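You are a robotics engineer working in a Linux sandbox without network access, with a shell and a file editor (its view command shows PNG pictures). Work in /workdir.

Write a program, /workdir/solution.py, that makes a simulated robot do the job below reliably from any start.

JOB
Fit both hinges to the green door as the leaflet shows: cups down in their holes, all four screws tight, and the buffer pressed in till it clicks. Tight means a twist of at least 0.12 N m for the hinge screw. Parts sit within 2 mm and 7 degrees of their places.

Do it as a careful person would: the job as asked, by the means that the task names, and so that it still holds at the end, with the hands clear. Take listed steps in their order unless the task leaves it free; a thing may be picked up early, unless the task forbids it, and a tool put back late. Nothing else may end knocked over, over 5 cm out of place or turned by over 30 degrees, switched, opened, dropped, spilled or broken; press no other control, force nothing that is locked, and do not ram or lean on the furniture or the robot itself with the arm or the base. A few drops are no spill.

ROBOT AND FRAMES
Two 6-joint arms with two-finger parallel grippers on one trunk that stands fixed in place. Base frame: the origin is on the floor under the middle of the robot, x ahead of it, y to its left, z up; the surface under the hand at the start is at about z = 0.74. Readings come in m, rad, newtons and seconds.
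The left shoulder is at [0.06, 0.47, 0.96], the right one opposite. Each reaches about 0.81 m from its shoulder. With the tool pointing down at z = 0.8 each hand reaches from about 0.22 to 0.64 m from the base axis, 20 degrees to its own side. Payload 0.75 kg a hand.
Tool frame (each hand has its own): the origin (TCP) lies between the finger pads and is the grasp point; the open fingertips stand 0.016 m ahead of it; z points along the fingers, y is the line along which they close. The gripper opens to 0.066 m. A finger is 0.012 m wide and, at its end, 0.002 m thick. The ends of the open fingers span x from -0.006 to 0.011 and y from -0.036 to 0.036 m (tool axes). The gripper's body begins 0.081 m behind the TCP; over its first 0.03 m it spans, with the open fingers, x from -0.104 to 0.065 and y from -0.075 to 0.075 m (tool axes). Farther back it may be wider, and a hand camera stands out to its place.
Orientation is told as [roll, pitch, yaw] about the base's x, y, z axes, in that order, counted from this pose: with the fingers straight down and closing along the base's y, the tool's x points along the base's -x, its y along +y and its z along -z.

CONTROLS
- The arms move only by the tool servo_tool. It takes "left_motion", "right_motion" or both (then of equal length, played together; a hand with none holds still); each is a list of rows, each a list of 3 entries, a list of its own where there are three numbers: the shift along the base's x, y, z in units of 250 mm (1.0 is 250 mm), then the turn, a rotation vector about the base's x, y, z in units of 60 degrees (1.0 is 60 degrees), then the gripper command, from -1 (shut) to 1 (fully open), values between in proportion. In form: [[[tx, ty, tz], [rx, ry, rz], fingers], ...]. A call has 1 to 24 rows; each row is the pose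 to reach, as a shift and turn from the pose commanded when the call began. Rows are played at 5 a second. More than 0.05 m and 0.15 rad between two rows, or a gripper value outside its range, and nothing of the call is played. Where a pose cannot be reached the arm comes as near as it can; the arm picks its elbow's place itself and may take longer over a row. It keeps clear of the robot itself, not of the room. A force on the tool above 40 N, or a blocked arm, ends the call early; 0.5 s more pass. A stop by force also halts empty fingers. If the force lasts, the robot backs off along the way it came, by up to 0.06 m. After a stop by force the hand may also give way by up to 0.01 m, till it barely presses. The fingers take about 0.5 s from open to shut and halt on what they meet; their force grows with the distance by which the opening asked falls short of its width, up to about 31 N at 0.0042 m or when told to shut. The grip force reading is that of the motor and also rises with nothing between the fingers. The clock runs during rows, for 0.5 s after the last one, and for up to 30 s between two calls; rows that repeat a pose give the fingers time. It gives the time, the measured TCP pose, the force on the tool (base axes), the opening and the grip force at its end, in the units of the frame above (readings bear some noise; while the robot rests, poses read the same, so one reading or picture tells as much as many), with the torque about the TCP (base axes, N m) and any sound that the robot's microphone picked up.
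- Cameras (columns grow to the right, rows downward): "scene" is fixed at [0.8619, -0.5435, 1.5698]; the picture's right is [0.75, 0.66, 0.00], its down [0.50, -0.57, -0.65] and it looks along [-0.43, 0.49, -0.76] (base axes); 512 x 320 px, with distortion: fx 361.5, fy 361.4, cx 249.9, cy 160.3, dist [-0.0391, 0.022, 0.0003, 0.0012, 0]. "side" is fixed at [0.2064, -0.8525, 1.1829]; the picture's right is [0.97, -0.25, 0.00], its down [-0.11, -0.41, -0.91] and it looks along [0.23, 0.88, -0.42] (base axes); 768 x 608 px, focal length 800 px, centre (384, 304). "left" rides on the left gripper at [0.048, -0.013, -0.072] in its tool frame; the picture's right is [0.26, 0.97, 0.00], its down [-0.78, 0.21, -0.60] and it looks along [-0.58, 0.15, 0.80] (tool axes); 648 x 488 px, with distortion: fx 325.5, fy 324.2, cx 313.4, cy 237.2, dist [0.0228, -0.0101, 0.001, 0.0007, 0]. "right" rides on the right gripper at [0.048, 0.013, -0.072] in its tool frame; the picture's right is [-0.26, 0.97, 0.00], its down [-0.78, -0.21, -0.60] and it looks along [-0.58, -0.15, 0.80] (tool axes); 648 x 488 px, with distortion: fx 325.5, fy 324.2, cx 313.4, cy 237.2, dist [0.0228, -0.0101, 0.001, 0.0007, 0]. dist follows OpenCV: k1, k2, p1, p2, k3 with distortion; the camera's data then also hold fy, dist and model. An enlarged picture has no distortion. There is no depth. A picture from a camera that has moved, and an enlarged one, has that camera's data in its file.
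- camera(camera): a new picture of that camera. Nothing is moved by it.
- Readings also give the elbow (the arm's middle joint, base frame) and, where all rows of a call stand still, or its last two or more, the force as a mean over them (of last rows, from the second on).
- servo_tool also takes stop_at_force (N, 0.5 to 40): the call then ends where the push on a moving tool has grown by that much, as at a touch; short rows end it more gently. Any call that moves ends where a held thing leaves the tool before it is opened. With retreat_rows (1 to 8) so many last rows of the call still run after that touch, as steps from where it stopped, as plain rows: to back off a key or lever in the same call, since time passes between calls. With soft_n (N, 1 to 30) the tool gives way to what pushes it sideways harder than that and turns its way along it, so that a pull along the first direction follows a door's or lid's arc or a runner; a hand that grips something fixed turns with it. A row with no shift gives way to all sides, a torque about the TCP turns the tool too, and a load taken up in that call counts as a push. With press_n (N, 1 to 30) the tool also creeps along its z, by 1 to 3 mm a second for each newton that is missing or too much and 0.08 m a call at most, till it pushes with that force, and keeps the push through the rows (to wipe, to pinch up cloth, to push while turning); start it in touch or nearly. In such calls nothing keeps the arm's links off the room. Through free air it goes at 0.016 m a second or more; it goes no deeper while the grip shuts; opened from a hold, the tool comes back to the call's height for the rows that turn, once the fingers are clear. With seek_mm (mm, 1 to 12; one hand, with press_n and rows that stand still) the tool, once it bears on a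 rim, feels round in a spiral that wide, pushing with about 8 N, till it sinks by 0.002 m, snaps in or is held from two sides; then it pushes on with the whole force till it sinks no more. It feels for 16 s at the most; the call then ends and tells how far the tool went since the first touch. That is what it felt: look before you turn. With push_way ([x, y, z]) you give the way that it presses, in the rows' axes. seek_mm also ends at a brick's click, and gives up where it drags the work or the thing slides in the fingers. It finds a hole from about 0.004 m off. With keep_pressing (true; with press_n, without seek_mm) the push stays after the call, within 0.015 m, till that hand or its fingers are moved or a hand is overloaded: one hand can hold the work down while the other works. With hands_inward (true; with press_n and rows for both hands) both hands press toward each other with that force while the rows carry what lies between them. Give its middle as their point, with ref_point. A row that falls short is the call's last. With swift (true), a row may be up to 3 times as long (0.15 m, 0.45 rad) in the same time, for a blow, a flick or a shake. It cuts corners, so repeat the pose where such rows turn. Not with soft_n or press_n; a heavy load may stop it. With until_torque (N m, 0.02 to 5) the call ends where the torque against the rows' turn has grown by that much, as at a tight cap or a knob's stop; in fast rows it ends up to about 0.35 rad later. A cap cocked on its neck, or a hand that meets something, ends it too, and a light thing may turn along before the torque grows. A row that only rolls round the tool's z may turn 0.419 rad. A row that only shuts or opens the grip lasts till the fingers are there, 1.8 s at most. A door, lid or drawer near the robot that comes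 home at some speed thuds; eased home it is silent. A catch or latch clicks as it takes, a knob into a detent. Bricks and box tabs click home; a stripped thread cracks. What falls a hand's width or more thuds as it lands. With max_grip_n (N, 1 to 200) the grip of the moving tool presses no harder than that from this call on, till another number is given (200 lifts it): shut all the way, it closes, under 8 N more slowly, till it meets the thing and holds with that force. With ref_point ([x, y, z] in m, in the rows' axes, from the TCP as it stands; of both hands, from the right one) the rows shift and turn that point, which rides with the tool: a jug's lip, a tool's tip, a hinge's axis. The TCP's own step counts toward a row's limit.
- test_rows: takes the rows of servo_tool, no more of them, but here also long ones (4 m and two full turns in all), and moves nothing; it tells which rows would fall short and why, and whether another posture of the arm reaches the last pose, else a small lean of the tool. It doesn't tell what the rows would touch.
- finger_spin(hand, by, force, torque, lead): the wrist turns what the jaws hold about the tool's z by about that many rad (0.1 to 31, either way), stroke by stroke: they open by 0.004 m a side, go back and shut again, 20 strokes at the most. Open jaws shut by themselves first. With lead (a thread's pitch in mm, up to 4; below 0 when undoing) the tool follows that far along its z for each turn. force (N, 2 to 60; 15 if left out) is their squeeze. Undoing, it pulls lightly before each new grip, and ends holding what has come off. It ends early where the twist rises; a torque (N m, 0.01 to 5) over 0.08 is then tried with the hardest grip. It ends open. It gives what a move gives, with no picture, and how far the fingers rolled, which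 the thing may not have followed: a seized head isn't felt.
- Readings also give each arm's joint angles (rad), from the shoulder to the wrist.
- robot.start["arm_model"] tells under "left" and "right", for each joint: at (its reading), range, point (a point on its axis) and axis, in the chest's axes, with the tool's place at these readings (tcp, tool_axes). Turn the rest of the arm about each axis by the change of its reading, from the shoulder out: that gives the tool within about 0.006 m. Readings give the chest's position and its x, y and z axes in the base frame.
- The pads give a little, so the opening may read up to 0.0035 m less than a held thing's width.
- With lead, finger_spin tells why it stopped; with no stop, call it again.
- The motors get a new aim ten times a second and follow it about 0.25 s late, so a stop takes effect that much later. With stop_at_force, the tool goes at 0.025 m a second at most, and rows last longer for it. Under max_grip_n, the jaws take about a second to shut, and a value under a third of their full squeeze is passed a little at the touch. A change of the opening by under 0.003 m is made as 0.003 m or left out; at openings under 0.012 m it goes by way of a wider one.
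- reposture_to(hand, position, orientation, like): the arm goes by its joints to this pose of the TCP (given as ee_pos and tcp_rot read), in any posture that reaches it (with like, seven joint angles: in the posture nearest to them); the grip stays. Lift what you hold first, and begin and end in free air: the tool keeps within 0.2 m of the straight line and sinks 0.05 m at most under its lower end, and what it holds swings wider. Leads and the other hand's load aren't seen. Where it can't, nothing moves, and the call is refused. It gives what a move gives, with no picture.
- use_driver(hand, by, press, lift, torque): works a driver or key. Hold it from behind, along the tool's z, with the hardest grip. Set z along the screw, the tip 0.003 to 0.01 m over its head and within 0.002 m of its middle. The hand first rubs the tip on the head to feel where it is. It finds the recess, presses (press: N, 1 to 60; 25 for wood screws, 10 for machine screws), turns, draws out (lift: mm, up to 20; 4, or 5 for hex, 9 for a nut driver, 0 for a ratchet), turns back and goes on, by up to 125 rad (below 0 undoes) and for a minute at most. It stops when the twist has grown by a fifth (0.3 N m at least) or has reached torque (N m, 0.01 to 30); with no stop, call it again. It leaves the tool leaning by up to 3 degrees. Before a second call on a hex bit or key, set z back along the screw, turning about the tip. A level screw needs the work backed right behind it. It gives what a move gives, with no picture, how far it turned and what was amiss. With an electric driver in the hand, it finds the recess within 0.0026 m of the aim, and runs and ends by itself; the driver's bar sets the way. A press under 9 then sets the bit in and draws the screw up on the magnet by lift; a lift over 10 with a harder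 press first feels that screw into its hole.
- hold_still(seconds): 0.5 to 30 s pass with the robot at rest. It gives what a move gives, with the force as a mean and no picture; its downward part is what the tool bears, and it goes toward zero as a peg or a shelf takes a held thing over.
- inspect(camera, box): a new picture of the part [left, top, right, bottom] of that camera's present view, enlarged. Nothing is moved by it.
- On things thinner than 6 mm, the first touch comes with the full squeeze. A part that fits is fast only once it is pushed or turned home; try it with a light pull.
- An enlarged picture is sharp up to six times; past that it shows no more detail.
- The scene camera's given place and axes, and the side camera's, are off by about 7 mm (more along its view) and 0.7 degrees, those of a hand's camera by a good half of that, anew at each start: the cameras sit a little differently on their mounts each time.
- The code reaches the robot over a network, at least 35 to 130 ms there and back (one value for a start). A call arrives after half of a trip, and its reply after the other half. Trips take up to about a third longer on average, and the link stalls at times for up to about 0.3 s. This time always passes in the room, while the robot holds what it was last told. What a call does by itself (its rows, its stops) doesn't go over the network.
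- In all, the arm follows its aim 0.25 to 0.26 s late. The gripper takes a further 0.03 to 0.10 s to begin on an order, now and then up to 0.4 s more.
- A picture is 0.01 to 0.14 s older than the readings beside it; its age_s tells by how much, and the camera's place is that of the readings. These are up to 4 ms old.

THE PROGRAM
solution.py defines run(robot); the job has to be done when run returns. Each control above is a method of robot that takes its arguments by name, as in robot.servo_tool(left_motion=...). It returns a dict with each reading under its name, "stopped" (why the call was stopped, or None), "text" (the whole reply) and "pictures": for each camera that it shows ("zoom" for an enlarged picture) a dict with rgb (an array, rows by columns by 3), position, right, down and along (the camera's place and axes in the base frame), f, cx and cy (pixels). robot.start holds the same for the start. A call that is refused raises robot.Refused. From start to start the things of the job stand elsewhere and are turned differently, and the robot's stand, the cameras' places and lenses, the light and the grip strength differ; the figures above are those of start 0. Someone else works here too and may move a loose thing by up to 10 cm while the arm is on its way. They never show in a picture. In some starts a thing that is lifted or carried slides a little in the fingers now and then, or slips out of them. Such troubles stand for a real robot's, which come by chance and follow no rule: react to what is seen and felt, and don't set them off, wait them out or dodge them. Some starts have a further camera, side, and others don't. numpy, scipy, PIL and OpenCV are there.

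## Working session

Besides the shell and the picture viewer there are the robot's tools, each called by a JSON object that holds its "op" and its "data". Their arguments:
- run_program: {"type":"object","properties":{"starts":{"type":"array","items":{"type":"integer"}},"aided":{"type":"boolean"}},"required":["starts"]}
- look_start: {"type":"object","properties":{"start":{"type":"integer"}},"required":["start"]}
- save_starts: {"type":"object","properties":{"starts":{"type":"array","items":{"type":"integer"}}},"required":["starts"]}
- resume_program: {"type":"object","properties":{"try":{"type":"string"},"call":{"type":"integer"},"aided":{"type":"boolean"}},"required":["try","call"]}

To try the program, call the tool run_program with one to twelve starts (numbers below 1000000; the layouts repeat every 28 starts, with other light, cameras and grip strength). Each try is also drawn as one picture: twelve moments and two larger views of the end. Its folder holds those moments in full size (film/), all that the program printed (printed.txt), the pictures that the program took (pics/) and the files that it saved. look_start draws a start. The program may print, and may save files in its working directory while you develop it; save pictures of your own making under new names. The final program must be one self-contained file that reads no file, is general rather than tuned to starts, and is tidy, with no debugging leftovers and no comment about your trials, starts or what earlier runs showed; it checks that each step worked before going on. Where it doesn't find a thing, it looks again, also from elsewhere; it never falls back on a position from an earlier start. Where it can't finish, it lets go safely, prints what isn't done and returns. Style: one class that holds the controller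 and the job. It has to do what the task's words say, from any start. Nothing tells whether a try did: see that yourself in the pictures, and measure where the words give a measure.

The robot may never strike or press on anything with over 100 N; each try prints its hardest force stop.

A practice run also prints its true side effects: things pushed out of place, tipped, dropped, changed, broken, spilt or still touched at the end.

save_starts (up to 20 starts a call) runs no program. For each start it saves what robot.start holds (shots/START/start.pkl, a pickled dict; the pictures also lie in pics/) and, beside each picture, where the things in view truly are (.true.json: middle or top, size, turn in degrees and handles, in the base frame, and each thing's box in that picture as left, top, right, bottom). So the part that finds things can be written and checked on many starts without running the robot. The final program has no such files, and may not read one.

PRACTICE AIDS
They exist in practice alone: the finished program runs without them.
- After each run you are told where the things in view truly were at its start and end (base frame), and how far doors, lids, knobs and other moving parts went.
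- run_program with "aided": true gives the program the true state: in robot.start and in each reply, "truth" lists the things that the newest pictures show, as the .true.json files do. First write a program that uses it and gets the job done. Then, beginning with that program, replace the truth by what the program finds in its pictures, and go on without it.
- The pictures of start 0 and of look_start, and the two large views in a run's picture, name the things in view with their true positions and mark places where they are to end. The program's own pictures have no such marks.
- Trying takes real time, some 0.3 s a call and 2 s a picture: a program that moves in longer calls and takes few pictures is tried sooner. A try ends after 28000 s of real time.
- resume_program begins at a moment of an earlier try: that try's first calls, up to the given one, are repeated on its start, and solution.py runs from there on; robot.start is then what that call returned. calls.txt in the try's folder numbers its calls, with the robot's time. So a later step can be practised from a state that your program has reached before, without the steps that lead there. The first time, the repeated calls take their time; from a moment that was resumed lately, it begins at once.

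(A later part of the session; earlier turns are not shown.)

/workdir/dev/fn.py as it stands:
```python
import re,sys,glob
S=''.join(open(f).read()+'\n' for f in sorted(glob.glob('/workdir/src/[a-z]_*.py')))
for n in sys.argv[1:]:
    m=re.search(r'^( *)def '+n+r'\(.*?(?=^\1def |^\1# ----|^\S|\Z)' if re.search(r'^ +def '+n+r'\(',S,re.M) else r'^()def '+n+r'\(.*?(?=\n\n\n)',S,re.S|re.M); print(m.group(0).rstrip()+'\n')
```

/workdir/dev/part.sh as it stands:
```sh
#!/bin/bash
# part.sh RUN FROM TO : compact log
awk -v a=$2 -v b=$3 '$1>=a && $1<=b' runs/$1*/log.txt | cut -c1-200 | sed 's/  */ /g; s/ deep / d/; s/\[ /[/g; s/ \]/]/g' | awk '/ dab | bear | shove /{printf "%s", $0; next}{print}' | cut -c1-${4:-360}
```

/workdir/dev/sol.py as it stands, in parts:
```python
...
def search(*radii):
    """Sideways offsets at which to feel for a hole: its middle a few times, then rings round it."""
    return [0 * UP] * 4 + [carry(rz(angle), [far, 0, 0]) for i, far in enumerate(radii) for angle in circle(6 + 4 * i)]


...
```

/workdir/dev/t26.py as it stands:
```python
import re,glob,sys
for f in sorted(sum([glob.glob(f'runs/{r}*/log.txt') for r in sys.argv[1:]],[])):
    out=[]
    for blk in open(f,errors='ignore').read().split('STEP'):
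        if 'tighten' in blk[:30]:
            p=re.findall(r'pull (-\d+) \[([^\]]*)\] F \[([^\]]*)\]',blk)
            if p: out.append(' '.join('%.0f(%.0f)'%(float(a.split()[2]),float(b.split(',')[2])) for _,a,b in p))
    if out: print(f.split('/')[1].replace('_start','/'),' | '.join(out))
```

```bash
cd /workdir; cat dev/hx.py | cut -c1-220
```

```text
import pickle,time,json,glob,traceback,os
from sol import *
import sol
np.set_printoptions(linewidth=200,suppress=True,precision=2)
def sheet(ims,name='a',cols=4,w=384):
    ims=[cv2.resize(np.ascontiguousarray(i if i.ndim==3 else np.dstack([i]*3)),(w,int(round(w*ims[0].shape[0]/ims[0].shape[1]))),interpolation=cv2.INTER_AREA) for i in ims]
    while len(ims)%cols: ims.append(ims[0]*0)
    cv2.imwrite('/workdir/tmp/'+name+'.png',np.vstack([np.hstack(ims[i:i+cols]) for i in range(0,len(ims),cols)])[...,::-1])
def log(*a):
    with open('log.txt','a') as f: print(*a,file=f)
def save(n,o): pickle.dump(o,open(n+'.pkl','wb'))
def load(n): return pickle.load(open(n,'rb'))
def start_no(): return int(os.getcwd().split('start')[-1])
def truths(s):
    th={}
    for f in glob.glob(f'/workdir/shots/{s%28}/pics/*.true.json'):
        for t in json.load(open(f))['things']: th[(t['name'],tuple(t['centre']))]=t
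    return list(th.values())
def offline(V):
    F=Fitter.__new__(Fitter); F.things=[]; F.table=F.door=F.unseen=None; F.rng=np.random.default_rng(0)
    F.arms=[Record(name=n,side=s,bias=np.zeros(6),mount=np.eye(4),camera=CAMERA[n],zero=np.zeros(6),views=v,held=None,opening=OPEN,trim=np.zeros(6),sense=0) for (n,s),v in zip(SIDES.items(),V)]; return F
def draw(p,kind,T,im=None,col=(255,0,0)):
    im=p.rgb.copy() if im is None else im
    for u in edges(p,kind,T)[1]:
        if abs(u).max()<3000: cv2.circle(im,tuple(u.round().astype(int).tolist()),1,col,-1)
    return im
def true_pose(t):
    c=np.array(t['centre']); n=t['name']
    if n=='concealed hinge': K,A=HINGE,rz((t['yaw']+90)*DEG)@ry(t['tilt']*DEG)
    elif n=='hinge screw': K,A=SCREW,rz(t['yaw']*DEG)@ry(t['tilt']*DEG)
    elif n=='door buffer': K,A=BUFFER,rz(t['yaw']*DEG)@ry(t['tilt']*DEG)
    elif n=='electric cross screwdriver': return DRIVER,shift(c-[0,0,.153])@rz((t['yaw']+90)*DEG)
    elif n=='hinge block': return HINGE_BLOCK,shift(c[:2],TABLE)@rz((t['yaw']+90)*DEG)
    elif n=='screw block': return SCREW_BLOCK,shift(c[:2],TABLE)@rz((t['yaw']+90)*DEG)
    elif n=='wall unit door': return DOOR,shift(c[:2],TABLE+BOARD)@rz((t['yaw']+90)*DEG)
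    else: return None,None
    return K,shift(c-carry(A,K.middle))@A
class Dev(Fitter):
    """harness: remembers truths and pictures"""
    def __init__(s,robot):
        s.th={}; s.dabs=[]; s.pics=[]; s.n=0; super().__init__(robot); s.t0=time.time()
    def call(s,c,**a):
        r=super().call(c,**a); s.n+=1; s.why=(r.get('stopped'),r.get('left_width'),r.get('right_width'))
        if c=='inspect' and 'truth' in r: s.now=r['truth']
        return r
    def picture(s,arm,point=None,size=None):
        p=super().picture(arm,point,size); s.pics.append(p); p.truth=getattr(s,'now',[]); p.point=point; p.arm=arm.name; p.n=s.n; return p
    def err(s,thing,truth=None):
        c=[(norm(carry(T,K.middle)-carry(thing.pose,K.middle)),T,t) for t in (truth or s.pics[-1].truth) for K,T in [true_pose(t)] if K is thing.kind]
        if not c: return 'no truth'
        d,T,t=min(c,key=lambda c:c[0]); K=thing.kind
        ang=np.arccos(np.clip(T[:3,2]@thing.pose[:3,2],-1,1))/DEG
        return '%s d=%s axis %.1f yaw %.1f (tilt %s)'%(K.name,((carry(thing.pose,K.middle)-carry(T,K.middle))*1e3).round(1),ang,((heading(thing.pose)-heading(T))/DEG+180)%360-180,t['tilt'])
    def dump(s,name='state'):
        for a in s.arms: a.views=[]
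        save(name,Record(arms=s.arms,things=s.things,door=s.door,driver=s.driver,block=s.block,n=s.n,dabs=s.dabs,drawn=s.drawn,table=s.table))
def relink(S):
    K={k.name:k for k in (DOOR,HINGE,SCREW,BUFFER,DRIVER,TOOL_BLOCK,HINGE_BLOCK,SCREW_BLOCK,LEAFLET)}
    for t in S.things+[S.door]: t.kind=K[t.kind.name]; t.tried=[]; t.lost=getattr(t,'lost',False); t.fast=getattr(t,'fast',False); t.stranded=False
    return S
import functools
def traced(cls,*names):
    for n in names:
        def mk(f,n):
            def g(s,*a,**k):
                r=f(s,*a,**k); getattr(s,'on_'+n)(r,*a,**k); return r
            return g
        setattr(cls,n,mk(getattr(cls,n),n))
def mm(v): return (np.asarray(v)*1e3).round(1)
class Trace(Dev):
    verbose=True
    def lg(s,*a): log('%3d'%s.n,*a)
    def tag(s,*items):
        s.pics[-1].over=getattr(s.pics[-1],'over',[])+[(k.name,T) for k,T in items if T is not None]
    def on_examine(s,r,arm,thing,point,*a,**k):
        s.tag((thing.kind,thing.pose))
        if not r or s.unseen is None and len(s.things)>11: s.lg('examine',thing.kind.name,mm(point).round(),r,'%.2f'%thing.score)
    def refine(s,p,thing):
        T=thing.pose; r=super().refine(p,thing); s.tag((thing.kind,thing.pose)); m=thing.kind.middle
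        s.lg('refine',thing.kind.name,r,'%.2f'%thing.score,'moved %.0f axis %.0f spin %.0f'%(1e3*norm(carry(T,m)-carry(thing.pose,m)),angle_between(T,thing.pose)/DEG,heading(inv(T)@thing.pose)/DEG),'pic',len(s.pics)-1); 
    def on_check_hold(s,r,arm,*a):
        s.tag((arm.held.kind,s.pics[-1].tool@arm.grip.hold)); x=untwist(shift(-arm.grip.point)@arm.grip.hold@arm.grip.tool@shift(arm.grip.point))
        s.lg('hold',r,'%.2f'%arm.held.score,'w %.1f'%(s.width(arm)*1e3),(x[:3]/DEG).round(1),mm(x[3:]),'' if arm.grip.fine else 'ROUGH','pic',len(s.pics)-1)
    def on_fit_door(s,r,*a,**k): s.tag((DOOR,s.door.pose)); s.lg('door',r,'%.2f'%s.door.score,mm(s.door.pose[:2,3]),'%.2f'%(heading(s.door.pose)/DEG)+s.__dict__.pop('turn',''),'pic',len(s.pics)-1)
    def on_fit_hole(s,r,*a): s.on_fit_door(r)
    def on_choose_grip(s,r,thing,fg): arm,g,T,q=r; s.lg('grip',thing.kind.name,arm.name,'fine' if g.fine else 'rough','z',g.tool[:3,2].round(2),'x',g.tool[:3,0].round(1),'q',q.round(1))
    def on_dab(s,r,arm,goal,point,way=None,deep=0,**k):
        s.dabs.append((arm.name,goal,np.array(point),way,deep,k.get('gain',.6),r,arm.trim.copy(),s.joints(arm),arm.held and arm.held.kind.name,s.n))
        if s.verbose: s.lg('   dab',mm(r),'deep',deep,s.readings.get('sounds') or '')
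    def on_fingers(s,r,arm,opening,*a):
        if opening==0 and not arm.held: s.lg('   shut w %.1f'%(s.width(arm)*1e3))
    def on_servo(s,r,arm,*a,**k):
        if not r: s.lg('SHORT',[l for l in s.readings['text'].split('\n') if 'reach' in l],s.joints(arm).round(2))
    def on_take_aim(s,r,arm,*a): s.lg('take_aim',arm.jolted)
    def on_find_driver(s,r,*a):
        s.tag((DRIVER,s.driver.pose),(BLOCK_ALONE,s.block.pose)); s.lg('driver %.2f block %.2f'%(s.driver.score,s.block.score),s.err(s.driver),'block turn %.1f'%((heading(s.block.pose)-heading(s.driver.pose))/DEG),'pic',
    def on_spot_driver(s,r,*a): s.lg('spot',mm(r[:2,3]))
    def on_survey(s,r): s.lg('survey',[s.err(t,truths(start_no())) for t in s.things+[s.door] if t.kind.flat or t.kind is HINGE])
    def on_set_down(s,r,arm,*a): s.lg('set down')
    def tr(s,name,near):
        c=[t for t in s.pics[-1].truth if t['name']==name]
        return min(((t['centre'],t['tilt']) for t in c),key=lambda t:norm(np.array(t[0])-near),default=None)
    def on_tip_over(s,r,arm,hole,*a): s.lg('tip',None if r is None else mm(r),s.tr('hinge screw' if arm.held.kind is SCREW else 'door buffer',s.tool(arm)[:3,3]))
    def on_stands(s,r,arm,t,*a): s.tag((t.kind,t.pose)); s.lg('stands',r,'%.2f'%t.score,(t.error[:2]/DEG).round(1),mm(t.error[3:]),s.tr('hinge screw' if t.kind is SCREW else 'door buffer',t.pose[:3,3]),'pic',len(s.pics)-
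    def on_aim_bit(s,r,arm,t):
        T=s.pics[-1].tool@arm.grip.hold; s.tag((BIT,T),(SCREW,t.pose)); s.lg('aim',r,'bit %.2f screw %.2f'%(s.driver.score,t.score),mm(T[:3,3]-carry(t.pose,RECESS)),'pic',len(s.pics)-1)
    def on_bear_down(s,r,arm,goal,point,force,*a):
        if s.verbose: s.lg('   bear',force,'sank %.1f'%(r*1e3),mm(offset(goal,s.tool(arm),point)[:3]),'F',s.readings[arm.name+'_wrist_force'],s.readings[arm.name+'_ft_torque'][2],*[l for l in s.readings['text'].split('\n
    def on_push(s,r,arm,goal,point,force,*a,**k):
        if force<0: s.lg('   pull',force,mm(offset(goal,s.tool(arm),point)),'F',s.readings[arm.name+'_wrist_force'],s.readings[arm.name+'_ft_torque'])
        if getattr(s,'pl',None): s.lg('   plough',mm(offset(s.pl[0],s.tool(arm),point)[:3]),'lead',mm((goal-s.pl[0])[:3,3]),'F',s.readings[arm.name+'_wrist_force'])
    def plough(s,arm,goal,point,way,force):
        s.lg('plough',arm.name,mm(carry(goal,point)),mm(way),goal[:3,2].round(2)); s.pl=(goal,)
        try: super().plough(arm,goal,point,way,force)
        finally: s.pl=None
    def on_press_on(s,r,arm,d): s.lg('   press_on %.1f'%(d*1e3))
    def on_feel_level(s,r,arm,*a): s.lg('   level',mm(arm.bias))
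    def on_shove(s,r,arm,goal): s.lg('   shove',mm(offset(goal,s.tool(arm))))
    def on_fit_flange(s,r,p,h,*a): s.tag((HINGE,h.pose)); s.turn=' hinge %.1f %s'%(heading(h.seat)/DEG,[t['yaw']+90 for t in p.truth if t['name']=='wall unit door' or t['name']=='concealed hinge' and norm(t['centre']-h.p
    def on_seated(s,r,h,cup,*a): s.tag((HINGE,h.pose)); e=getattr(h,'error',np.zeros(6)); s.lg('seated',r,'%.2f'%h.score,(e[:3]/DEG).round(1),mm(e[3:]),[ (t['centre'],t['yaw'],t['tilt']) for t in s.pics[-1].truth if t['n
    def report(s,e): s.lg('FAIL',e,'|',s.why if 'left the' in str(e) else '')
    def follow(s,arm,path):
        st=Record(path=np.array(path),q0=s.joints(arm),side=arm.side,balls=s.balls(arm),boxes=s.obstacles(),n=s.n)
        try: return super().follow(arm,path)
        except RuntimeError as e:
            st.q1=s.joints(arm); st.text=s.readings['text']; save('stop%d'%s.n,st); raise
    def attempt(s,m,*a):
        if s.n>getattr(s,'limit',1300): sol.TRIES=0; raise SystemError('call limit')
        s.lg('STEP',next((p[0] for p in s.pending() if p[1]==m),''),m.__name__,'t=%.0f real=%.0f'%(s.readings['t'],time.time()-s.t0))
        r=super().attempt(m,*a); s.flush(); return r
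    def flush(s):
        for i,p in enumerate(s.pics):
            if p is not None and not getattr(p,'stored',0):
                p.stored=1; q=Record(**{**vars(p),'cache':{}}); q.rgb=cv2.imencode('.jpg',p.rgb,[1,95])[1]; save('p%03d'%i,q)
            if p is not None and i<len(s.pics)-2: s.pics[i]=None
    def restore(s,path):
        S=relink(load(path)); lens=[a.lens for a in s.arms]
        s.arms,s.things,s.door,s.driver,s.block,s.n=S.arms,S.things,S.door,S.driver,S.block,S.n; s.drawn=getattr(S,'drawn',s.drawn)
    def __init__(s,robot):
        if 'left' not in robot.start.get('pictures',{}): robot.start.setdefault('pictures',{}).update(left=None,right=None)
        super().__init__(robot)
    def check(s,name):
        pics,s.pics=s.pics,[]; s.dump(name); s.pics=pics; s.lg('CHECKPOINT',name)
traced(Trace,'fit_hole','press_on','push','shove','fit_flange','find_driver','spot_driver','survey','fingers','servo','take_aim','examine','check_hold','fit_door','choose_grip','dab','set_down','seated','tip_over','stand
def pic(run,i):
    p=load(glob.glob(f'/workdir/runs/{run}*')[0]+'/p%03d.pkl'%i); p.rgb=cv2.imdecode(p.rgb,1); return p
def show(run,idx,cols=4,w=480):
    K={k.name:k for k in (DOOR,HINGE,SCREW,BUFFER,DRIVER,BIT,TOOL_BLOCK,BLOCK_ALONE)}; ims=[]
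    for i in idx:
        r,i=i if isinstance(i,tuple) else (run,i)
        p=pic(r,i); im=p.rgb.copy()
        for (n,T),c in zip(getattr(p,'over',[])[::-1],((255,0,0),(0,0,255),(0,255,255))): draw(p,K[n],T,im,c)
        cv2.putText(im,str(i),(5,30),0,1,(255,255,0),2); ims.append(im)
    sheet(ims,cols=cols,w=w)
def revive(run,name='state'):
    S=relink(load(glob.glob(f'/workdir/runs/{run}*')[0]+f'/{name}.pkl'))
    F=offline([[],[]]); F.arms,F.things,F.door,F.driver,F.block,F.unseen=S.arms,S.things,S.door,S.driver,S.block,None
    F.joints=lambda arm:PARKED; return F
```

```bash
cd /workdir; grep -l max_grip dev/*.py runs/*/calls.txt 2>/dev/null | head; dev/part.sh 065_start233 409 445 240 | tail -32; dev/part.sh 065_start233 614 760 200 | cut -c1-600 | head -60
```

```text
409 door True 0.74 [410.7 2.6] 0.19 pic 97
409 door True 0.84 [411.1 2.6] 0.17 pic 97
409 STEP set screw 3 stand t=1088 real=1852
409 grip screw right fine z [0.67 0.18 -0.72] x [-0.7 0.2 -0.6] q [0.4 0.5 2.1 1.8 -0.5 1.9]
413 refine screw True 0.92 moved 3 axis 0 spin 0 pic 98
415 dab [-0.4 0.7 -0.5] d0 416 dab [0.4 0.5 -0.5] d0 417 dab [0.4 -0.1 1.4] d0.002 418 shut w 9.5
420 hold True 0.79 w 9.5 [-5. 0.9 3.1] [-0.4 0.6 1.3] pic 99
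424 hold True 0.81 w 9.5 [-7.6 -0.7 5.] [0. 0.7 1.4] pic 100
426 door True 0.61 [413.2 3.4] 0.38 hinge -8.8 [-9.0, 0.0] pic 101
428 dab [-0.2 0.2 -0.2] d0 429 dab [2. 1.1 0.3] d0.003 430 hold True 0.70 w 9.5 [-8. -1.1 5.4] [0.1 0.6 1.4] pic 102
430 door True 0.63 [412.4 4.1] 0.38 hinge -7.6 [-9.0, 0.0] pic 102
430 tip [-16.6 0.3 -0.] ([0.494, 0.091, 0.767], 2)
431 dab [-0.6 0.8 0.9] d0 432 dab [-0.3 -1.6 -0.9] d0 433 hold True 0.67 w 9.5 [-8. -1.7 5.3] [0. 0.6 1.4] pic 103
433 door True 0.64 [412.9 3.6] 0.38 hinge -9.0 [-9.0, 0.0] pic 103
433 tip [-0.9 -1.1 4.1] ([0.51, 0.089, 0.771], 3)
437 hold True 0.77 w 9.5 [-8.2 -1.2 5.5] [-0. 0.6 1.5] pic 104
439 dab [0.9 0.4 -0.3] d0 440 dab [-0.3 0.2 -1.2] d0.003 444 refine screw True 0.86 moved 1 axis 1 spin -0 pic 105
444 set down
444 FAIL the screw does not find its hole | 
445 STEP fit hinge 2 fit_hinge t=1173 real=1949
445 grip hinge left fine z [0.42 0. -0.91] x [-0.9 0. -0.4] q [0.7 0.6 1.3 -0.3 0.8 0.8]
614 STEP tighten screw 1 drive t=1572 real=2483
614 grip driver right fine z [0.97 0. -0.26] x [0.3 0. 1.] q [0.3 0.5 1.9 -2.7 0.6 -0.3]
620 refine driver True 0.76 moved 3 axis 1 spin 0 pic 148
622 dab [0.3 0. -0.3] d0 623 dab [-0. -0.4 0.5] d0.0 624 shut w 41.6
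625 shove [-0.3 0.1 -1.8 1. 9.1 -0.1]626 shove [-0.6 0.3 -1.9 0.2 12.2 0.8]627 shove [-0.8 0.3 -2.1 -1.7 11.1 -0.7]628 shove [-0.5 -0. -2.1 0.5 10.8 -2.1]629 shove [-0.6 0.4 -2.6 3.8 10.8 3.8]630 shov
635 hold True 0.79 w 41.6 [0.2 0. 0.2] [-0.5 0.4 0.8] pic 150
637 dab [-0.8 -0. -3.] d0 638 dab [0.1 -0.4 0.9] d0 639 aim True bit 0.69 screw 0.79 [2.9 -0.7 18.6] pic 151
640 dab [0.2 0.2 -0.4] d0 641 aim True bit 0.74 screw 0.73 [0.3 0.1 8.5] pic 152
642 dab [-0.1 0.3 -2.3] d0.003 643 bear 14 sank 0.3 [-0.2 0.9 -2.6] F [1.0, 2.6, 2.8] 0.01644 bear 18 sank 6.9 [-6.1 2.3 -9.5] F [-0.6, 1.8, -1.1] -0.08645 bear 22 sank 9.4 [-7.4 -3. -18.9] F [-1.0, -
651 FAIL the screw has not gone down | 
652 STEP see whether a screw is in its hole look_again t=1650 real=2582
655 hold True 0.81 w 41.6 [0.2 -2.3 0.4] [-0.4 0.6 3.7] pic 153
657 dab [-0.7 -1.7 -1.9] d0 658 dab [0.8 0.4 0.4] d0.003 662 refine driver True 0.72 moved 1 axis 0 spin 0 pic 154
662 set down
664 door True 0.66 [410.6 2.7] 0.25 hinge 2.6 [2.0, 0.0] pic 155
664 stands True 0.92 [0.4 -0.7] [-0.4 0.2 -0.6] ([0.509, -0.14, 0.765], 0) pic 155
664 STEP tighten screw 1 drive t=1674 real=2612
664 grip driver right fine z [0.97 0. -0.26] x [0.3 0. 1.] q [0.9 0.4 1.9 0.3 0.7 -0.9]
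666 refine driver True 0.72 moved 3 axis 0 spin 0 pic 156
668 dab [0.7 0.2 0.1] d0 669 dab [-0.2 -0.6 -0.1] d0.0 670 shut w 41.6
672 hold True 0.85 w 41.6 [0.5 0.5 0.] [-2. 0.5 0.3] pic 157
675 hold True 0.76 w 41.6 [0.4 1.1 0.1] [-3.8 0.7 0.7] pic 158
677 dab [-2.4 0.9 -4.1] d0 678 dab [-0.5 -0.8 -0.7] d0 679 aim True bit 0.61 screw 0.84 [-1.2 -0.4 17.1] pic 159
680 dab [0.6 -0.3 0.9] d0 681 dab [-0.2 -0.1 -0.1] d0 682 aim True bit 0.61 screw 0.78 [-0.4 -0.1 8.7] pic 160
683 dab [2.9 -0.1 0.8] d0.003 684 dab [2.2 1.3 1.8] d0.003 685 dab [-2.6 -1.3 -1.2] d0 686 aim True bit 0.63 screw 0.78 [-2.8 -0.8 7.8] pic 161
687 dab [1.1 0.8 0.7] d0.003 688 bear 14 sank 4.6 [-1. -4.7 -3.9] F [1.0, -0.5, -1.8] -0.04689 bear 18 sank 3.4 [-1.2 -5.7 -7.3] F [-0.9, -1.4, 2.4] -0.01690 bear 22 sank -0.0 [-0.1 -5.4 -7.3] F [-1.4
695 FAIL the screw has not gone down | 
696 STEP see whether a screw is in its hole look_again t=1736 real=2699
698 hold True 0.80 w 41.6 [0. 3.5 0.3] [-9.6 0.7 2.7] pic 162
700 hold True 0.77 w 41.6 [-0.2 3.6 0.4] [-9.7 0.7 2.7] pic 163
702 dab [0.1 -1.3 -2.1] d0 703 dab [0.1 -0.1 0.6] d0.003 707 refine driver True 0.71 moved 1 axis 0 spin -0 pic 164
707 set down
710 door True 0.73 [410.1 2.] 0.01 hinge 2.3 [2.0, 0.0] pic 165
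710 stands True 0.76 [0.6 -0.1] [-0. -0. -0.6] ([0.509, -0.14, 0.765], 0) pic 165
710 STEP tighten screw 1 drive t=1763 real=2734
710 grip driver right fine z [0.97 0. -0.26] x [0.3 0. 1.] q [0.8 0.6 1.4 0.3 1. -1.3]
712 refine driver True 0.81 moved 1 axis 0 spin -0 pic 166
714 dab [1.4 1.3 1.3] d0 715 dab [-0.5 -1.2 -1.1] d0 716 dab [-1.8 -0.2 -0.8] d0.0 717 dab [1. -1.3 -0.8] d0.0 718 dab [-0.1 -0.2 -0.4] d0.0 719 shut w 41.6
721 hold False 0.17 w 41.6 [-0. 0. 0.] [-0.1 0. -0.4] ROUGH pic 167
723 hold True 0.79 w 41.6 [0.5 0.3 0.3] [7.9 0.5 23.2] ROUGH pic 168
725 hold True 0.79 w 41.6 [0.9 0.5 0.3] [7.8 0.3 23.8] ROUGH pic 169
727 dab [-1. -1.8 -3.1] d0 728 dab [1.5 0.4 0.2] d0.003 732 refine driver True 0.81 moved 1 axis 0 spin -0 pic 170
732 set down
732 grip driver right fine z [0.97 0. -0.26] x [0.3 0. 1.] q [0.8 0.6 1.4 0.3 1. -1.3]
734 refine driver True 0.81 moved 0 axis 0 spin 0 pic 171
736 dab [1.5 -0.1 0.5] d0 737 dab [-0.5 -0.2 -0.1] d0 738 dab [-0.4 -0.7 -0.2] d0.0 739 shut w 41.6
741 hold True 0.82 w 41.6 [0.3 0.6 -0.2] [-1.7 0.5 0.6] pic 172
743 hold True 0.84 w 41.6 [0.1 0.6 -0.2] [-1.8 0.6 0.7] pic 173
745 dab [-1.6 -0.4 -4.2] d0 746 dab [-0.7 -0.1 -0.8] d0 747 aim True bit 0.75 screw 0.73 [-2.6 -0.4 17.] pic 174
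748 dab [1.1 -0.4 0.9] d0 749 dab [-1.1 0.2 0.3] d0 750 aim True bit 0.81 screw 0.74 [-1. 0.4 8.8] pic 175
751 dab [-0. -0.5 -2.7] d0.003 752 bear 14 sank 0.8 [0.9 -0.8 -3.5] F [0.1, -0.7, 1.8] 0.01753 bear 18 sank 0.5 [1.1 -0.8 -4.] F [0.6, -0.9, 4.9] 0.0754 bear 22 sank 1.5 [0.6 -0.9 -5.5] F [1.2, 0.4, 6
760 STEP tighten screw 3 drive t=1855 real=2864
```

```bash
cd /workdir; dev/part.sh 065_start225 255 272 330 | tail -22; grep -n 'refused' runs/06*/log.txt | cut -c1-330; echo; dev/part.sh 065_start227 240 262 300 | tail -16;  dev/part.sh 065_start227 470 490 900 | tail -12; python dev/t26.py 065 | tail -30 | cut -c1-200
```

```text
257 hold True 0.68 w 9.6 [5.9 -2.6 -4.] [0.3 -0.3 1.] pic 71
258 door True 0.63 [453.9 -98.9] -0.44 hinge -1.7 [-1.0, 0.0] pic 72
260 dab [-0. 0.9 -0.9] d0 261 dab [0.1 0.5 1.2] d0 262 dab [2. -0.4 0.2] d0.003 263 hold True 0.55 w 9.6 [6.6 -3.1 -4.6] [0.3 -0.3 1.1] pic 73
263 door True 0.65 [453.5 -98.5] -0.44 hinge -1.5 [-1.0, 0.0] pic 73
263 tip [-16.3 -0.7 0.] ([0.535, 0.04, 0.767], 4)
264 dab [0.2 0.7 -0.6] d0 265 dab [-0.6 -1.3 -0.6] d0 266 hold True 0.52 w 9.6 [6.6 -2.8 -4.5] [0.4 -0.4 1.2] pic 74
266 door True 0.68 [453.8 -98.5] -0.44 hinge -0.5 [-1.0, 0.0] pic 74
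266 tip [-1. -1.2 4.1] ([0.55, 0.04, 0.771], 5)
267 dab [1.7 -0.4 1.] d0.0013 268 hold True 0.37 w 9.6 [3.1 -15.5 0.2] [-0.3 -0.1 0.8] pic 75
268 door False 0.33 [453.8 -98.5] -0.44 hinge -0.5 [-2.0, 1.0] pic 75
268 door True 0.71 [449. -92.] -0.44 hinge -1.9 [-2.0, 1.0] pic 75
268 tip [7.6 -3.3 1.9] ([0.552, 0.042, 0.769], 14)
268 FAIL servo_tool was refused: row 3 steps farther than a row can; nothing moved | 
269 STEP set screw 4 stand t=778 real=1526
272 hold True 0.53 w 9.6 [0.7 -14.3 1.3] [0.3 0.2 0.9] pic 76
runs/065_start225/log.txt:168:268 FAIL servo_tool was refused: row 3 steps farther than a row can; nothing moved | 

240 dab [1.3 -1. -0.] d0 241 hold True 0.82 w 9.5 [-5.2 -2.7 2.7] [0. 0. 0.7] pic 55
241 door True 0.63 [448.2 100.5] -0.88 hinge -0.2 [0.0, 0.0] pic 55
241 tip [1.4 -1.4 5.1] ([0.555, 0.19, 0.772], 2)
242 dab [-0. -0.4 -0.6] d0.0013 243 hold True 0.82 w 9.4 [-6. -4.2 3.2] [0.2 0.1 1.1] pic 56
243 door True 0.72 [447.6 100.6] -0.88 hinge 0.2 [0.0, 0.0] pic 56
243 tip [0.9 0.1 -1.2] ([0.553, 0.191, 0.766], 0)
247 door True 0.69 [448.4 101.] -0.89 hinge -0.4 [0.0, 0.0] pic 57
247 stands True 0.91 [0.2 -0.6] [-0.1 -0.2 -0.2] ([0.553, 0.191, 0.766], 0) pic 57
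247 STEP set screw 1 stand t=677 real=1276
247 grip screw right fine z [0.6 0. -0.8] x [-0.8 0. -0.6] q [0.8 0.4 2.2 1.6 0.5 0.8]
253 refine screw True 0.80 moved 2 axis 1 spin 0 pic 58
255 dab [-0.5 -1. -2.6] d0 256 dab [0.1 0.3 0.3] d0 257 dab [0.5 0.4 1.5] d0.002 258 FAIL the right arm was stopped: stopped in row 1 (right hand): the force on the tool passed its limit at 40 N (the readings are from after the stop); the commanded pose is now the measured one | 
259 STEP set screw 1 stand t=711 real=1306
259 grip screw right fine z [0.6 0. -0.8] x [-0.8 0. -0.6] q [0.7 0.4 2.2 1.6 0.5 0.8]
261 take_aim False
470 pull -20 [6.7 8.5 23. 25.7 -34.1 4.] F [1.2, 2.9, -6.4] [-0.04, 0.03, -0.07]
471 STEP tighten screw 2 drive t=1216 real=1948
473 hold True 0.81 w 41.6 [0. 0.8 0.4] [-1.5 0.9 1.9] pic 105
475 dab [-0.6 -0.2 -4.] d0 476 dab [-0.5 0. 1.8] d0 477 aim True bit 0.91 screw 0.76 [-1. 0.2 19.8] pic 106
478 dab [0.7 0.3 -0.5] d0 479 dab [-0. 1.3 2.5] d0 480 aim True bit 0.91 screw 0.74 [0. 1.1 11.2] pic 107
481 dab [-0.5 -0.9 -1.9] d0.003 482 bear 14 sank 0.9 [-2.4 2.4 -2.8] F [2.5, 4.7, 2.9] 0.01483 bear 18 sank 15.6 [-9.3 -2.1 -18.4] F [-1.5, 0.6, 1.8] -0.01484 bear 0 sank -4.3 [-5.4 3. -2.8] F [-3.4, -1.1, -3.1] 0.04485 pull -20 [1.7 3.5 1.4 2.5 -6.5 -0.3] F [5.5, 10.1, -12.9] [0.13, 0.0, -0.08]
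486 pull -22 [10.3 11. 32.6 37.4 -44.7 -2.5] F [2.4, 5.1, -6.6] [-0.04, 0.02, -0.09]
487 FAIL the screw has not gone down | 
488 STEP see whether a screw is in its hole look_again t=1249 real=1998
065/225 18(-5) | 20(-6) | 25(-5) | 30(-5)
065/227 23(-6) | 1(-13) 33(-7) | 1(-9) 33(-6) | 19(-6) | 18(-6)
065/229 23(-6) | 25(-5) | 26(-5) | 29(-5)
065/231 27(-5) | 29(-6) | 20(-6) | 18(-6)
065/233 19(-4) | 21(-5) | 18(-5) | 33(-5) | 31(-6)
065/236 23(-5) | 25(-6) | 25(-6) | 23(-5)
```

```bash
cd /workdir; cat > dev/t29.py <<'EOF'
import re,glob,sys
for f in sorted(sum([glob.glob(f'runs/{r}*/log.txt') for r in sys.argv[1:]],[])):
    L=open(f,errors='ignore').read().split('\n')
    idx=[i for i,l in enumerate(L) if ' STEP ' in l]+[len(L)]
    for a,b in zip(idx,idx[1:]):
        if 'tighten' not in L[a]: continue
        seg=[re.sub(r'\s+',' ',l).replace('[ ','[').replace(' ]',']') for l in L[a:b]]
        be=[i for i,l in enumerate(seg) if ' bear ' in l]
        if not be: continue
        aim=[l for l in seg[:be[0]] if ' aim ' in l][-1]
        nd=sum('deep 0.003' in l for l in seg[:be[0]] )
        dab=[l for l in seg[:be[0]] if ' dab ' in l][-1]
        g=lambda l: re.search(r'\[[^\]]*\]',l).group(0)
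        print(f.split('/')[1].replace('_start','/'),seg[0].split()[0],'FAIL' if any('FAIL' in l for l in seg) else 'ok  ',g(aim),nd,g(dab),'|',' '.join(g(seg[i]) for i in be[:3]))
EOF
python dev/t29.py 064 065; python dev/fn.py track | head -60
```

```text
064/174 417 ok   [-2.6 -0.9 8.7] 1 [-0.2 0.1 -2.5] | [0.8 -0. -3.5] [0.9 -0.1 -4.4] [0.3 0.4 -6.1]
064/174 454 ok   [-3.2 -0.3 7.6] 1 [0.1 -0.5 -2.] | [0.1 -0. -3.1] [0.4 -0.1 -3.5] [0.7 0.5 -4.6]
064/174 474 ok   [-0.6 -0.6 9.2] 1 [1.5 1. -0.7] | [-1.3 -0.4 -4.1] [-1.6 -1.4 -6.8] [-1.6 -1.8 -9.8]
064/174 492 ok   [0.4 -1.2 9.1] 3 [0.8 -0.4 -2.4] | [-1.3 -1. -5.1] [-0.6 -0.7 -7.1] [-1.9 -1.2 -10.2]
064/200 483 ok   [1.5 1.2 9.8] 1 [-0.5 -0.8 -1.] | [0.4 -0.6 -1.5] [0.6 -0.3 -1.8] [0.6 -0.4 -4.]
064/200 523 ok   [0.9 -1.2 8.4] 1 [0.7 0.1 -1.3] | [-0.5 -0.5 -3.2] [-0.4 -0.5 -4.1] [-0.7 -0.7 -6.3]
064/200 541 ok   [-0.1 0.3 8.8] 2 [-0.7 0.2 -0.4] | [-0.6 0.4 -0.7] [-0.8 0.3 -1.8] [-0.7 0.5 -3.8]
064/204 443 ok   [-1. 1.7 8.] 1 [0.3 0.7 -1.3] | [0.8 0.5 -2.] [0.5 -0.2 -3.8] [0.5 -0. -5.5]
064/204 480 ok   [-0.2 0.5 8.8] 1 [-0.1 0.1 -1.8] | [-1.6 2.8 -2.5] [-1.7 -2. -4.1] [-2.2 1.6 -6.6]
064/204 499 ok   [0.2 -0.6 9.4] 5 [-0.1 -0.2 -0.9] | [0.2 0.2 -2.1] [-0.3 0.3 -3.3] [-0.8 1.5 -5.6]
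064/204 601 ok   [-0.3 -0.3 8.2] 1 [0.4 0.1 -0.9] | [1.1 -0.5 -1.6] [0.8 -0.2 -2.8] [0.7 -0. -4.6]
064/206 501 ok   [-1.3 -0.6 9.8] 1 [0.7 1.3 -1.3] | [1. 0.9 -2.2] [0.6 1.1 -3.3] [-0.5 1. -5.7]
064/206 540 ok   [-0.9 -2.2 7.5] 1 [1.3 0.4 -1.3] | [0.3 0.2 -2.] [-0.3 0.4 -3.5] [-1.3 0.3 -6.]
064/206 560 ok   [0.7 1.1 9.3] 2 [-1.7 -0.9 -1.2] | [-0.4 -0.6 -2.4] [-0.2 -0.5 -3.] [-0.2 -0.5 -4.5]
064/206 601 ok   [-1.4 -0.9 10.1] 1 [-0.4 -0.3 -2.5] | [0.3 -1.2 -3.5] [0.2 -1.1 -3.8] [0.2 -1.3 -4.7]
064/215 397 ok   [-0.7 0.3 8.2] 1 [-0.5 0.9 -1.4] | [-0.3 -0.2 -2.9] [-0.6 -0.1 -3.8] [-0.4 -0.2 -6.1]
064/215 435 ok   [0.7 -1.4 9.2] 1 [1.3 -0.4 -2.7] | [1. -0. -3.7] [0.7 -0.2 -4.7] [-1.2 -0.8 -7.]
064/215 454 ok   [-0.2 0.7 6.9] 2 [-0.5 -1. -0.5] | [-0.3 0.2 -1.2] [-1.1 0.5 -2.1] [-1.3 0.8 -4.3]
064/215 504 ok   [0.9 -0.9 8.6] 1 [-0.6 0.2 -2.] | [-0.6 -0.1 -2.8] [-0.6 0. -3.9] [-0.6 -0.1 -5.8]
064/221 489 ok   [-0. -0.4 7.9] 1 [0.1 0.7 0.9] | [-1.5 -0. -0.7] [-1.6 0. -2.4] [-0.7 -0.2 -4.8]
064/221 527 ok   [-1.4 0.8 8.2] 1 [0.8 -0.8 -2.3] | [1.1 -0.4 -2.6] [0.7 -0.3 -3.2] [0.1 -0.3 -4.9]
064/221 546 ok   [0.2 -1.1 8.8] 1 [1.6 0.6 -0.9] | [0.3 -0. -3.8] [-0.5 -0.4 -5.3] [-1.6 -0.7 -7.7]
064/221 566 ok   [-0.8 -0.8 8.8] 1 [1.6 0.3 1.] | [0.1 -0.5 -1.1] [-1. -1.1 -2.7] [-2. -1.5 -5.4]
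065/225 349 ok   [-0. 2. 10.2] 1 [0.9 -0.1 -2.] | [-0.2 -0.2 -2.7] [-0.1 0. -3.9] [-0.5 -0.2 -6.3]
065/225 385 ok   [-0.5 -0.4 9.] 1 [-0.4 0.1 -1.8] | [-0.2 0. -2.] [-0.6 -0.3 -3.9] [-0.2 -0.4 -5.8]
065/225 404 ok   [0.5 0.7 9.9] 1 [0.3 1. -1.] | [-1.1 -0.3 -3.9] [-1.4 -0.2 -4.6] [-1.8 -0.6 -7.5]
065/225 422 ok   [0.3 -0.4 9.] 1 [0.4 0. -1.6] | [0.2 0.1 -2.] [-0.5 -0.3 -3.6] [-0.6 -0.3 -5.4]
065/227 431 ok   [0.4 0.2 9.6] 1 [0.9 0.5 -3.] | [1.7 0.4 -3.8] [2.3 0.4 -4.8] [1.9 0.7 -6.8]
065/227 471 FAIL [0. 1.1 11.2] 1 [-0.5 -0.9 -1.9] | [-2.4 2.4 -2.8] [-9.3 -2.1 -18.4] [-5.4 3. -2.8]
065/227 500 ok   [0.2 0.4 9.4] 1 [0.6 0.5 -0.9] | [-0.4 -0.2 -3.6] [-1. -0.4 -4.8] [-1.1 -0.7 -7.1]
065/227 527 ok   [2.3 -2.3 9.3] 2 [1.9 0.1 0.4] | [0. -1.3 -1.2] [0.1 -1.3 -1.3] [0.4 -1.2 -2.3]
065/227 574 ok   [-0.1 0.7 9.5] 2 [-1.5 0.6 -0.3] | [-1.4 0.2 -0.3] [-0.2 -2.5 -2.5] [0.3 -2.6 -3.6]
065/229 410 ok   [-0.1 0.3 9.] 1 [0.3 0.2 -2.2] | [-0.6 0.1 -3.3] [-1.4 -0. -4.6] [-2.1 -0.3 -7.2]
065/229 466 ok   [0.5 -1.6 9.2] 1 [1.2 -0.2 -2.9] | [-0.1 0.1 -4.9] [-0.5 0. -5.9] [-0.3 -0.1 -8.3]
065/229 484 ok   [0.4 -1.1 9.7] 2 [-1.3 0.3 -1.7] | [-0.1 -0.5 -2.9] [0. -0.5 -4.9] [0.2 -0.2 -7.2]
065/229 525 ok   [0.5 -0.4 9.4] 1 [1.5 0.7 -1.8] | [0.4 0.3 -2.9] [-0.1 -0.4 -3.7] [0.2 -0.4 -5.5]
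065/231 400 ok   [1.5 0.6 9.2] 1 [0.1 1.8 -1.5] | [0.7 1.8 -1.9] [-1. 1. -3.7] [-0.4 -0.6 -6.2]
065/231 446 ok   [1.1 1.8 8.5] 1 [0.8 0.7 -1.6] | [-0.7 -0.8 -4.8] [-1.2 -1. -6.] [-1.6 -1. -8.7]
065/231 464 ok   [1.5 -0.1 11.7] 2 [-0.7 1.5 -3.3] | [0.1 0.8 -3.5] [1.5 0.1 -3.9] [-0.1 -0.7 -6.9]
065/231 507 ok   [-0.3 -2.5 9.7] 1 [-1.4 1. -3.8] | [-1.2 0.5 -4.4] [0. -0.4 -6.2] [0.1 -0.2 -8.2]
065/233 614 FAIL [0.3 0.1 8.5] 1 [-0.1 0.3 -2.3] | [-0.2 0.9 -2.6] [-6.1 2.3 -9.5] [-7.4 -3. -18.9]
065/233 664 FAIL [-2.8 -0.8 7.8] 3 [1.1 0.8 0.7] | [-1. -4.7 -3.9] [-1.2 -5.7 -7.3] [-0.1 -5.4 -7.3]
065/233 710 ok   [-1. 0.4 8.8] 2 [-0. -0.5 -2.7] | [0.9 -0.8 -3.5] [1.1 -0.8 -4.] [0.6 -0.9 -5.5]
065/233 760 ok   [-1.6 -1.8 9.] 2 [-0.6 0.2 0.9] | [-1. -1.5 -1.3] [-1.1 -1.5 -3.] [-1. -1.7 -5.9]
065/233 779 ok   [-0.2 0. 9.4] 2 [0.9 -0.2 1.6] | [-0.7 -2.5 -0.6] [-0.7 -2.6 -2.5] [-0.8 -2.9 -5.6]
065/236 363 ok   [0.4 -1. 9.] 1 [0.6 0.6 -1.8] | [1.1 -0.3 -2.6] [1. -0.3 -2.7] [0.6 -0.3 -4.8]
065/236 403 ok   [-0.5 0.1 10.3] 1 [-0.4 -0.4 -1.6] | [-2.3 2.5 -2.7] [-1.8 -1.1 -6.4] [-1.7 -1.2 -9.8]
065/236 421 ok   [0.2 1.7 11.5] 2 [-0.4 -1.5 -2.7] | [-1.2 -0.8 -3.7] [-1.3 -0.6 -4.6] [-1.3 -0.8 -7.2]
065/236 463 ok   [0.9 1.4 10.] 1 [0.5 -0.7 -2.4] | [-1. -0.9 -3.9] [-0.9 -1.2 -4.7] [-1. -1. -7.3]
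def track(picture, kind, pose, doubt, windows=(3, 2, 1, 0.6), about=None, others=()):
    """Pull a pose onto the picture's edges, which are sought within ever narrower windows (mm).

    doubt holds the prior spread of turn and shift in the frame about.  Returns the pose, the
    share of the edges that is in sight, the share of those that fit (score), their number and
    the information matrix of the fit.
    """
    about = shift(carry(pose, kind.middle)) if about is None else about
    inner, x, prior = inv(about) @ pose, np.zeros(6), np.diag(np.asarray(doubt, float) ** -2)
    screens = [planes for other in others for planes in solids(*other)]
    for window in windows:
        index, pixels, normals = edges(picture, kind, about @ twist(x) @ inner)
        shown = len(index) and (sample(unhindered(picture), pixels) > 0.99) & ~hidden(
            skin(kind, about @ twist(x) @ inner, index), picture.pose[:3, 3], screens)
        if np.sum(shown) < 12:
            return Record(pose=pose, score=0, share=0, count=0, information=0 * prior, evenness=0)
        dots = np.median(scale(picture, carry(pose, kind.points[index])))
        reach = max(window * MM * dots, 2)
        steps = np.arange(-np.ceil(reach) - 1, np.ceil(reach) + 2)
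        probes = pixels[:, None] + steps[:, None] * normals[:, None]
        strength = contrast(kind.look, *(sample(d, probes) for d in slopes(picture, kind.look)),
                            normals[:, :1, None], normals[:, 1:, None])
        middle = strength[:, 1:-1]
        peaks = ((middle >= strength[:, :-2]) & (middle > strength[:, 2:]) & (middle > 0.016)
                 & (sample(unhindered(picture), probes[:, 1:-1]) > 0.99))
        merit = peaks * middle ** 0.5 * np.exp(-0.7 * (steps[1:-1] / reach) ** 2)
        found = np.flatnonzero(shown & peaks.any(1))
        best = merit[found].argmax(1)
        a, b, c = (strength[found, best + k] for k in range(3))
        targets = pixels[found] + normals[found] * (steps[best + 1] + 0.5 * (a - c) / (a - 2 * b + c))[:, None]

        def misses(x):
            points = carry(about @ twist(x) @ inner, kind.points[index[found]])
            return ((project(picture, points) - targets) * normals[found]).sum(1)

        for tightness in (0.8, 0.5, 0.35):
            miss = misses(x)
            jac = np.array([(misses(x + 1e-6 * d) - miss) / 1e-6 for d in np.eye(6)]).T
            weights = (1 + (miss / (reach * tightness)) ** 2) ** -2 / (2.0 + (0.7 * MM * dots) ** 2)
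            information = jac.T @ (jac * weights[:, None])
            x = x - np.linalg.solve(information + prior, jac.T @ (weights * miss) + prior @ x)
    fitting, weights = found[abs(misses(x)) < max(0.3 * MM * dots, 0.9)], kind.weights[index]
    return Record(pose=about @ twist(x) @ inner, count=len(fitting), information=information,
                  score=weights[fitting].sum() / max(weights[shown].sum(), 20), share=shown.mean(),
                  evenness=evenness(normals, fitting, kind.points[index, 2] > 0.016))
```

```bash
cd /workdir; grep -h 'stands False' runs/0[4-9]*/log.txt | grep -o '(\[[^]]*\], [0-9]*)' | tr -d '([]),' | awk '{k=sprintf("z %.3f tilt %d",$3,int($4/20)*20); c[k]++} END{for(k in c) print k,c[k]}' | sort; grep -l 'is not to be found\|not found\|cannot be found' runs/0[5-9]*/log.txt; grep -h FAIL runs/06*/log.txt | sed 's/^ *[0-9]* FAIL //; s/|.*//' | cut -c1-70 | sort | uniq -c | sort -rn; python dev/fn.py find_again move_door on_door level
```

```text
z 0.744 tilt 60 12
z 0.748 tilt 0 6
z 0.748 tilt 180 2
z 0.758 tilt 0 15
z 0.760 tilt 0 4
z 0.762 tilt 60 26
z 0.763 tilt 60 1
z 0.763 tilt 80 18
z 0.764 tilt 60 10
z 0.766 tilt 0 23
z 0.766 tilt 180 4
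runs/053_start44/log.txt
runs/054_start47/log.txt
runs/055_start52/log.txt
runs/058_start73/log.txt
runs/058_start94/log.txt
runs/060_start122/log.txt
runs/060_start72/log.txt
runs/062_start174/log.txt
runs/062_start92/log.txt
     54 no grip brings the hinge to its place 
     38 no grip brings the screw to its place 
     15 the screw does not find its hole 
     12 there is no room to lay the driver down 
     11 the screw has not gone down 
     11 a hinge is not found again 
     10 the screw left the fingers 
     10 the hinge left the fingers 
      9 a screw is not found again 
      8 the door is not where it was 
      7 the screw does not come into a grip that serves 
      3 the buffer does not find its hole 
      2 the right arm was stopped: stopped in row 7 (right hand): the arm was 
      2 the right arm was stopped: stopped in row 1 (right hand): the force on
      2 the hole is not where it was 
      1 the screw is not seen under the bit 
      1 the hinge does not sit right 
      1 the driver left the fingers 
      1 servo_tool was refused: row 3 steps farther than a row can; nothing mo
      1 no grip brings the buffer to its place 
      1 a screw is not found 
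    def find_again(self, thing):
        """Search ever wider round the place where a thing was last known to be, and then all over the table."""
        thing.lost = True
        if self.in_block(thing):
            thing.pose = shift(self.block.pose[:3, 3]) @ rz(heading(thing.pose))
            with suppress(RuntimeError):
                return self.find_driver([])
        known, last, refuted = thing.pose, carry(thing.pose, thing.kind.middle), []
        last[2] = self.level(last[:2]) + thing.kind.size / 7
        for attempt in range(10):
            place = last + np.r_[self.rng.normal(0, 0.03 * attempt, 2), 0] if attempt < 6 else self.somewhere()
            with suppress(RuntimeError):
                arm = self.look_from_above(place, chance=min(attempt / 2, 2), but=thing)
                if attempt == 0 and self.examine(arm, thing, place) and self.confirm(thing):
                    return
                suspects = [(merit - norm(point - last) * (attempt < 6), point)
                            for merit, point in self.suspects(thing.kind, [self.picture(arm)], thing)
                            if sum(norm(point - other) < 0.02 for other in refuted) < 2]
                for _, point in sorted(suspects, key=lambda suspect: -suspect[0])[:3]:
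                    if self.examine(arm, thing, point) and self.confirm(thing, 0.7):
                        return
                    refuted.append(point)
            thing.pose = known
        raise RuntimeError(f"a {thing.kind.name} is not found again")

    def move_door(self, pose):
        """Take note of the door's pose, and carry along what is on it."""
        riding = [thing for thing in self.things if not thing.kind.flat and self.on_door(carry(thing.pose, thing.kind.middle))]
        for thing in riding:
            thing.pose = pose @ inv(self.door.pose) @ thing.pose
        self.door.pose = pose

    def on_door(self, point):
        return (abs(carry(inv(self.door.pose), point)) < DOOR.corners.max(0) + [0, 0, 1])[:3].all()

    def level(self, points, margin=0.0):
        """Height of the surface under points (x, y), with the door and the blocks taken wider by a margin."""
        height = np.full(np.shape(points)[:-1], TABLE)
        for thing in [self.door, *self.things]:
            if thing.kind.flat:
                local = (points - thing.pose[:2, 3]) @ thing.pose[:2, :2]
                height[(abs(local) < thing.kind.corners.max(0)[:2] + margin).all(-1)] = TABLE + BOARD
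                for well in thing.kind.wells:
                    height[norm(local - well[:2], axis=-1) < CUP_RADIUS - margin] -= CUP_DEPTH
        return height
```

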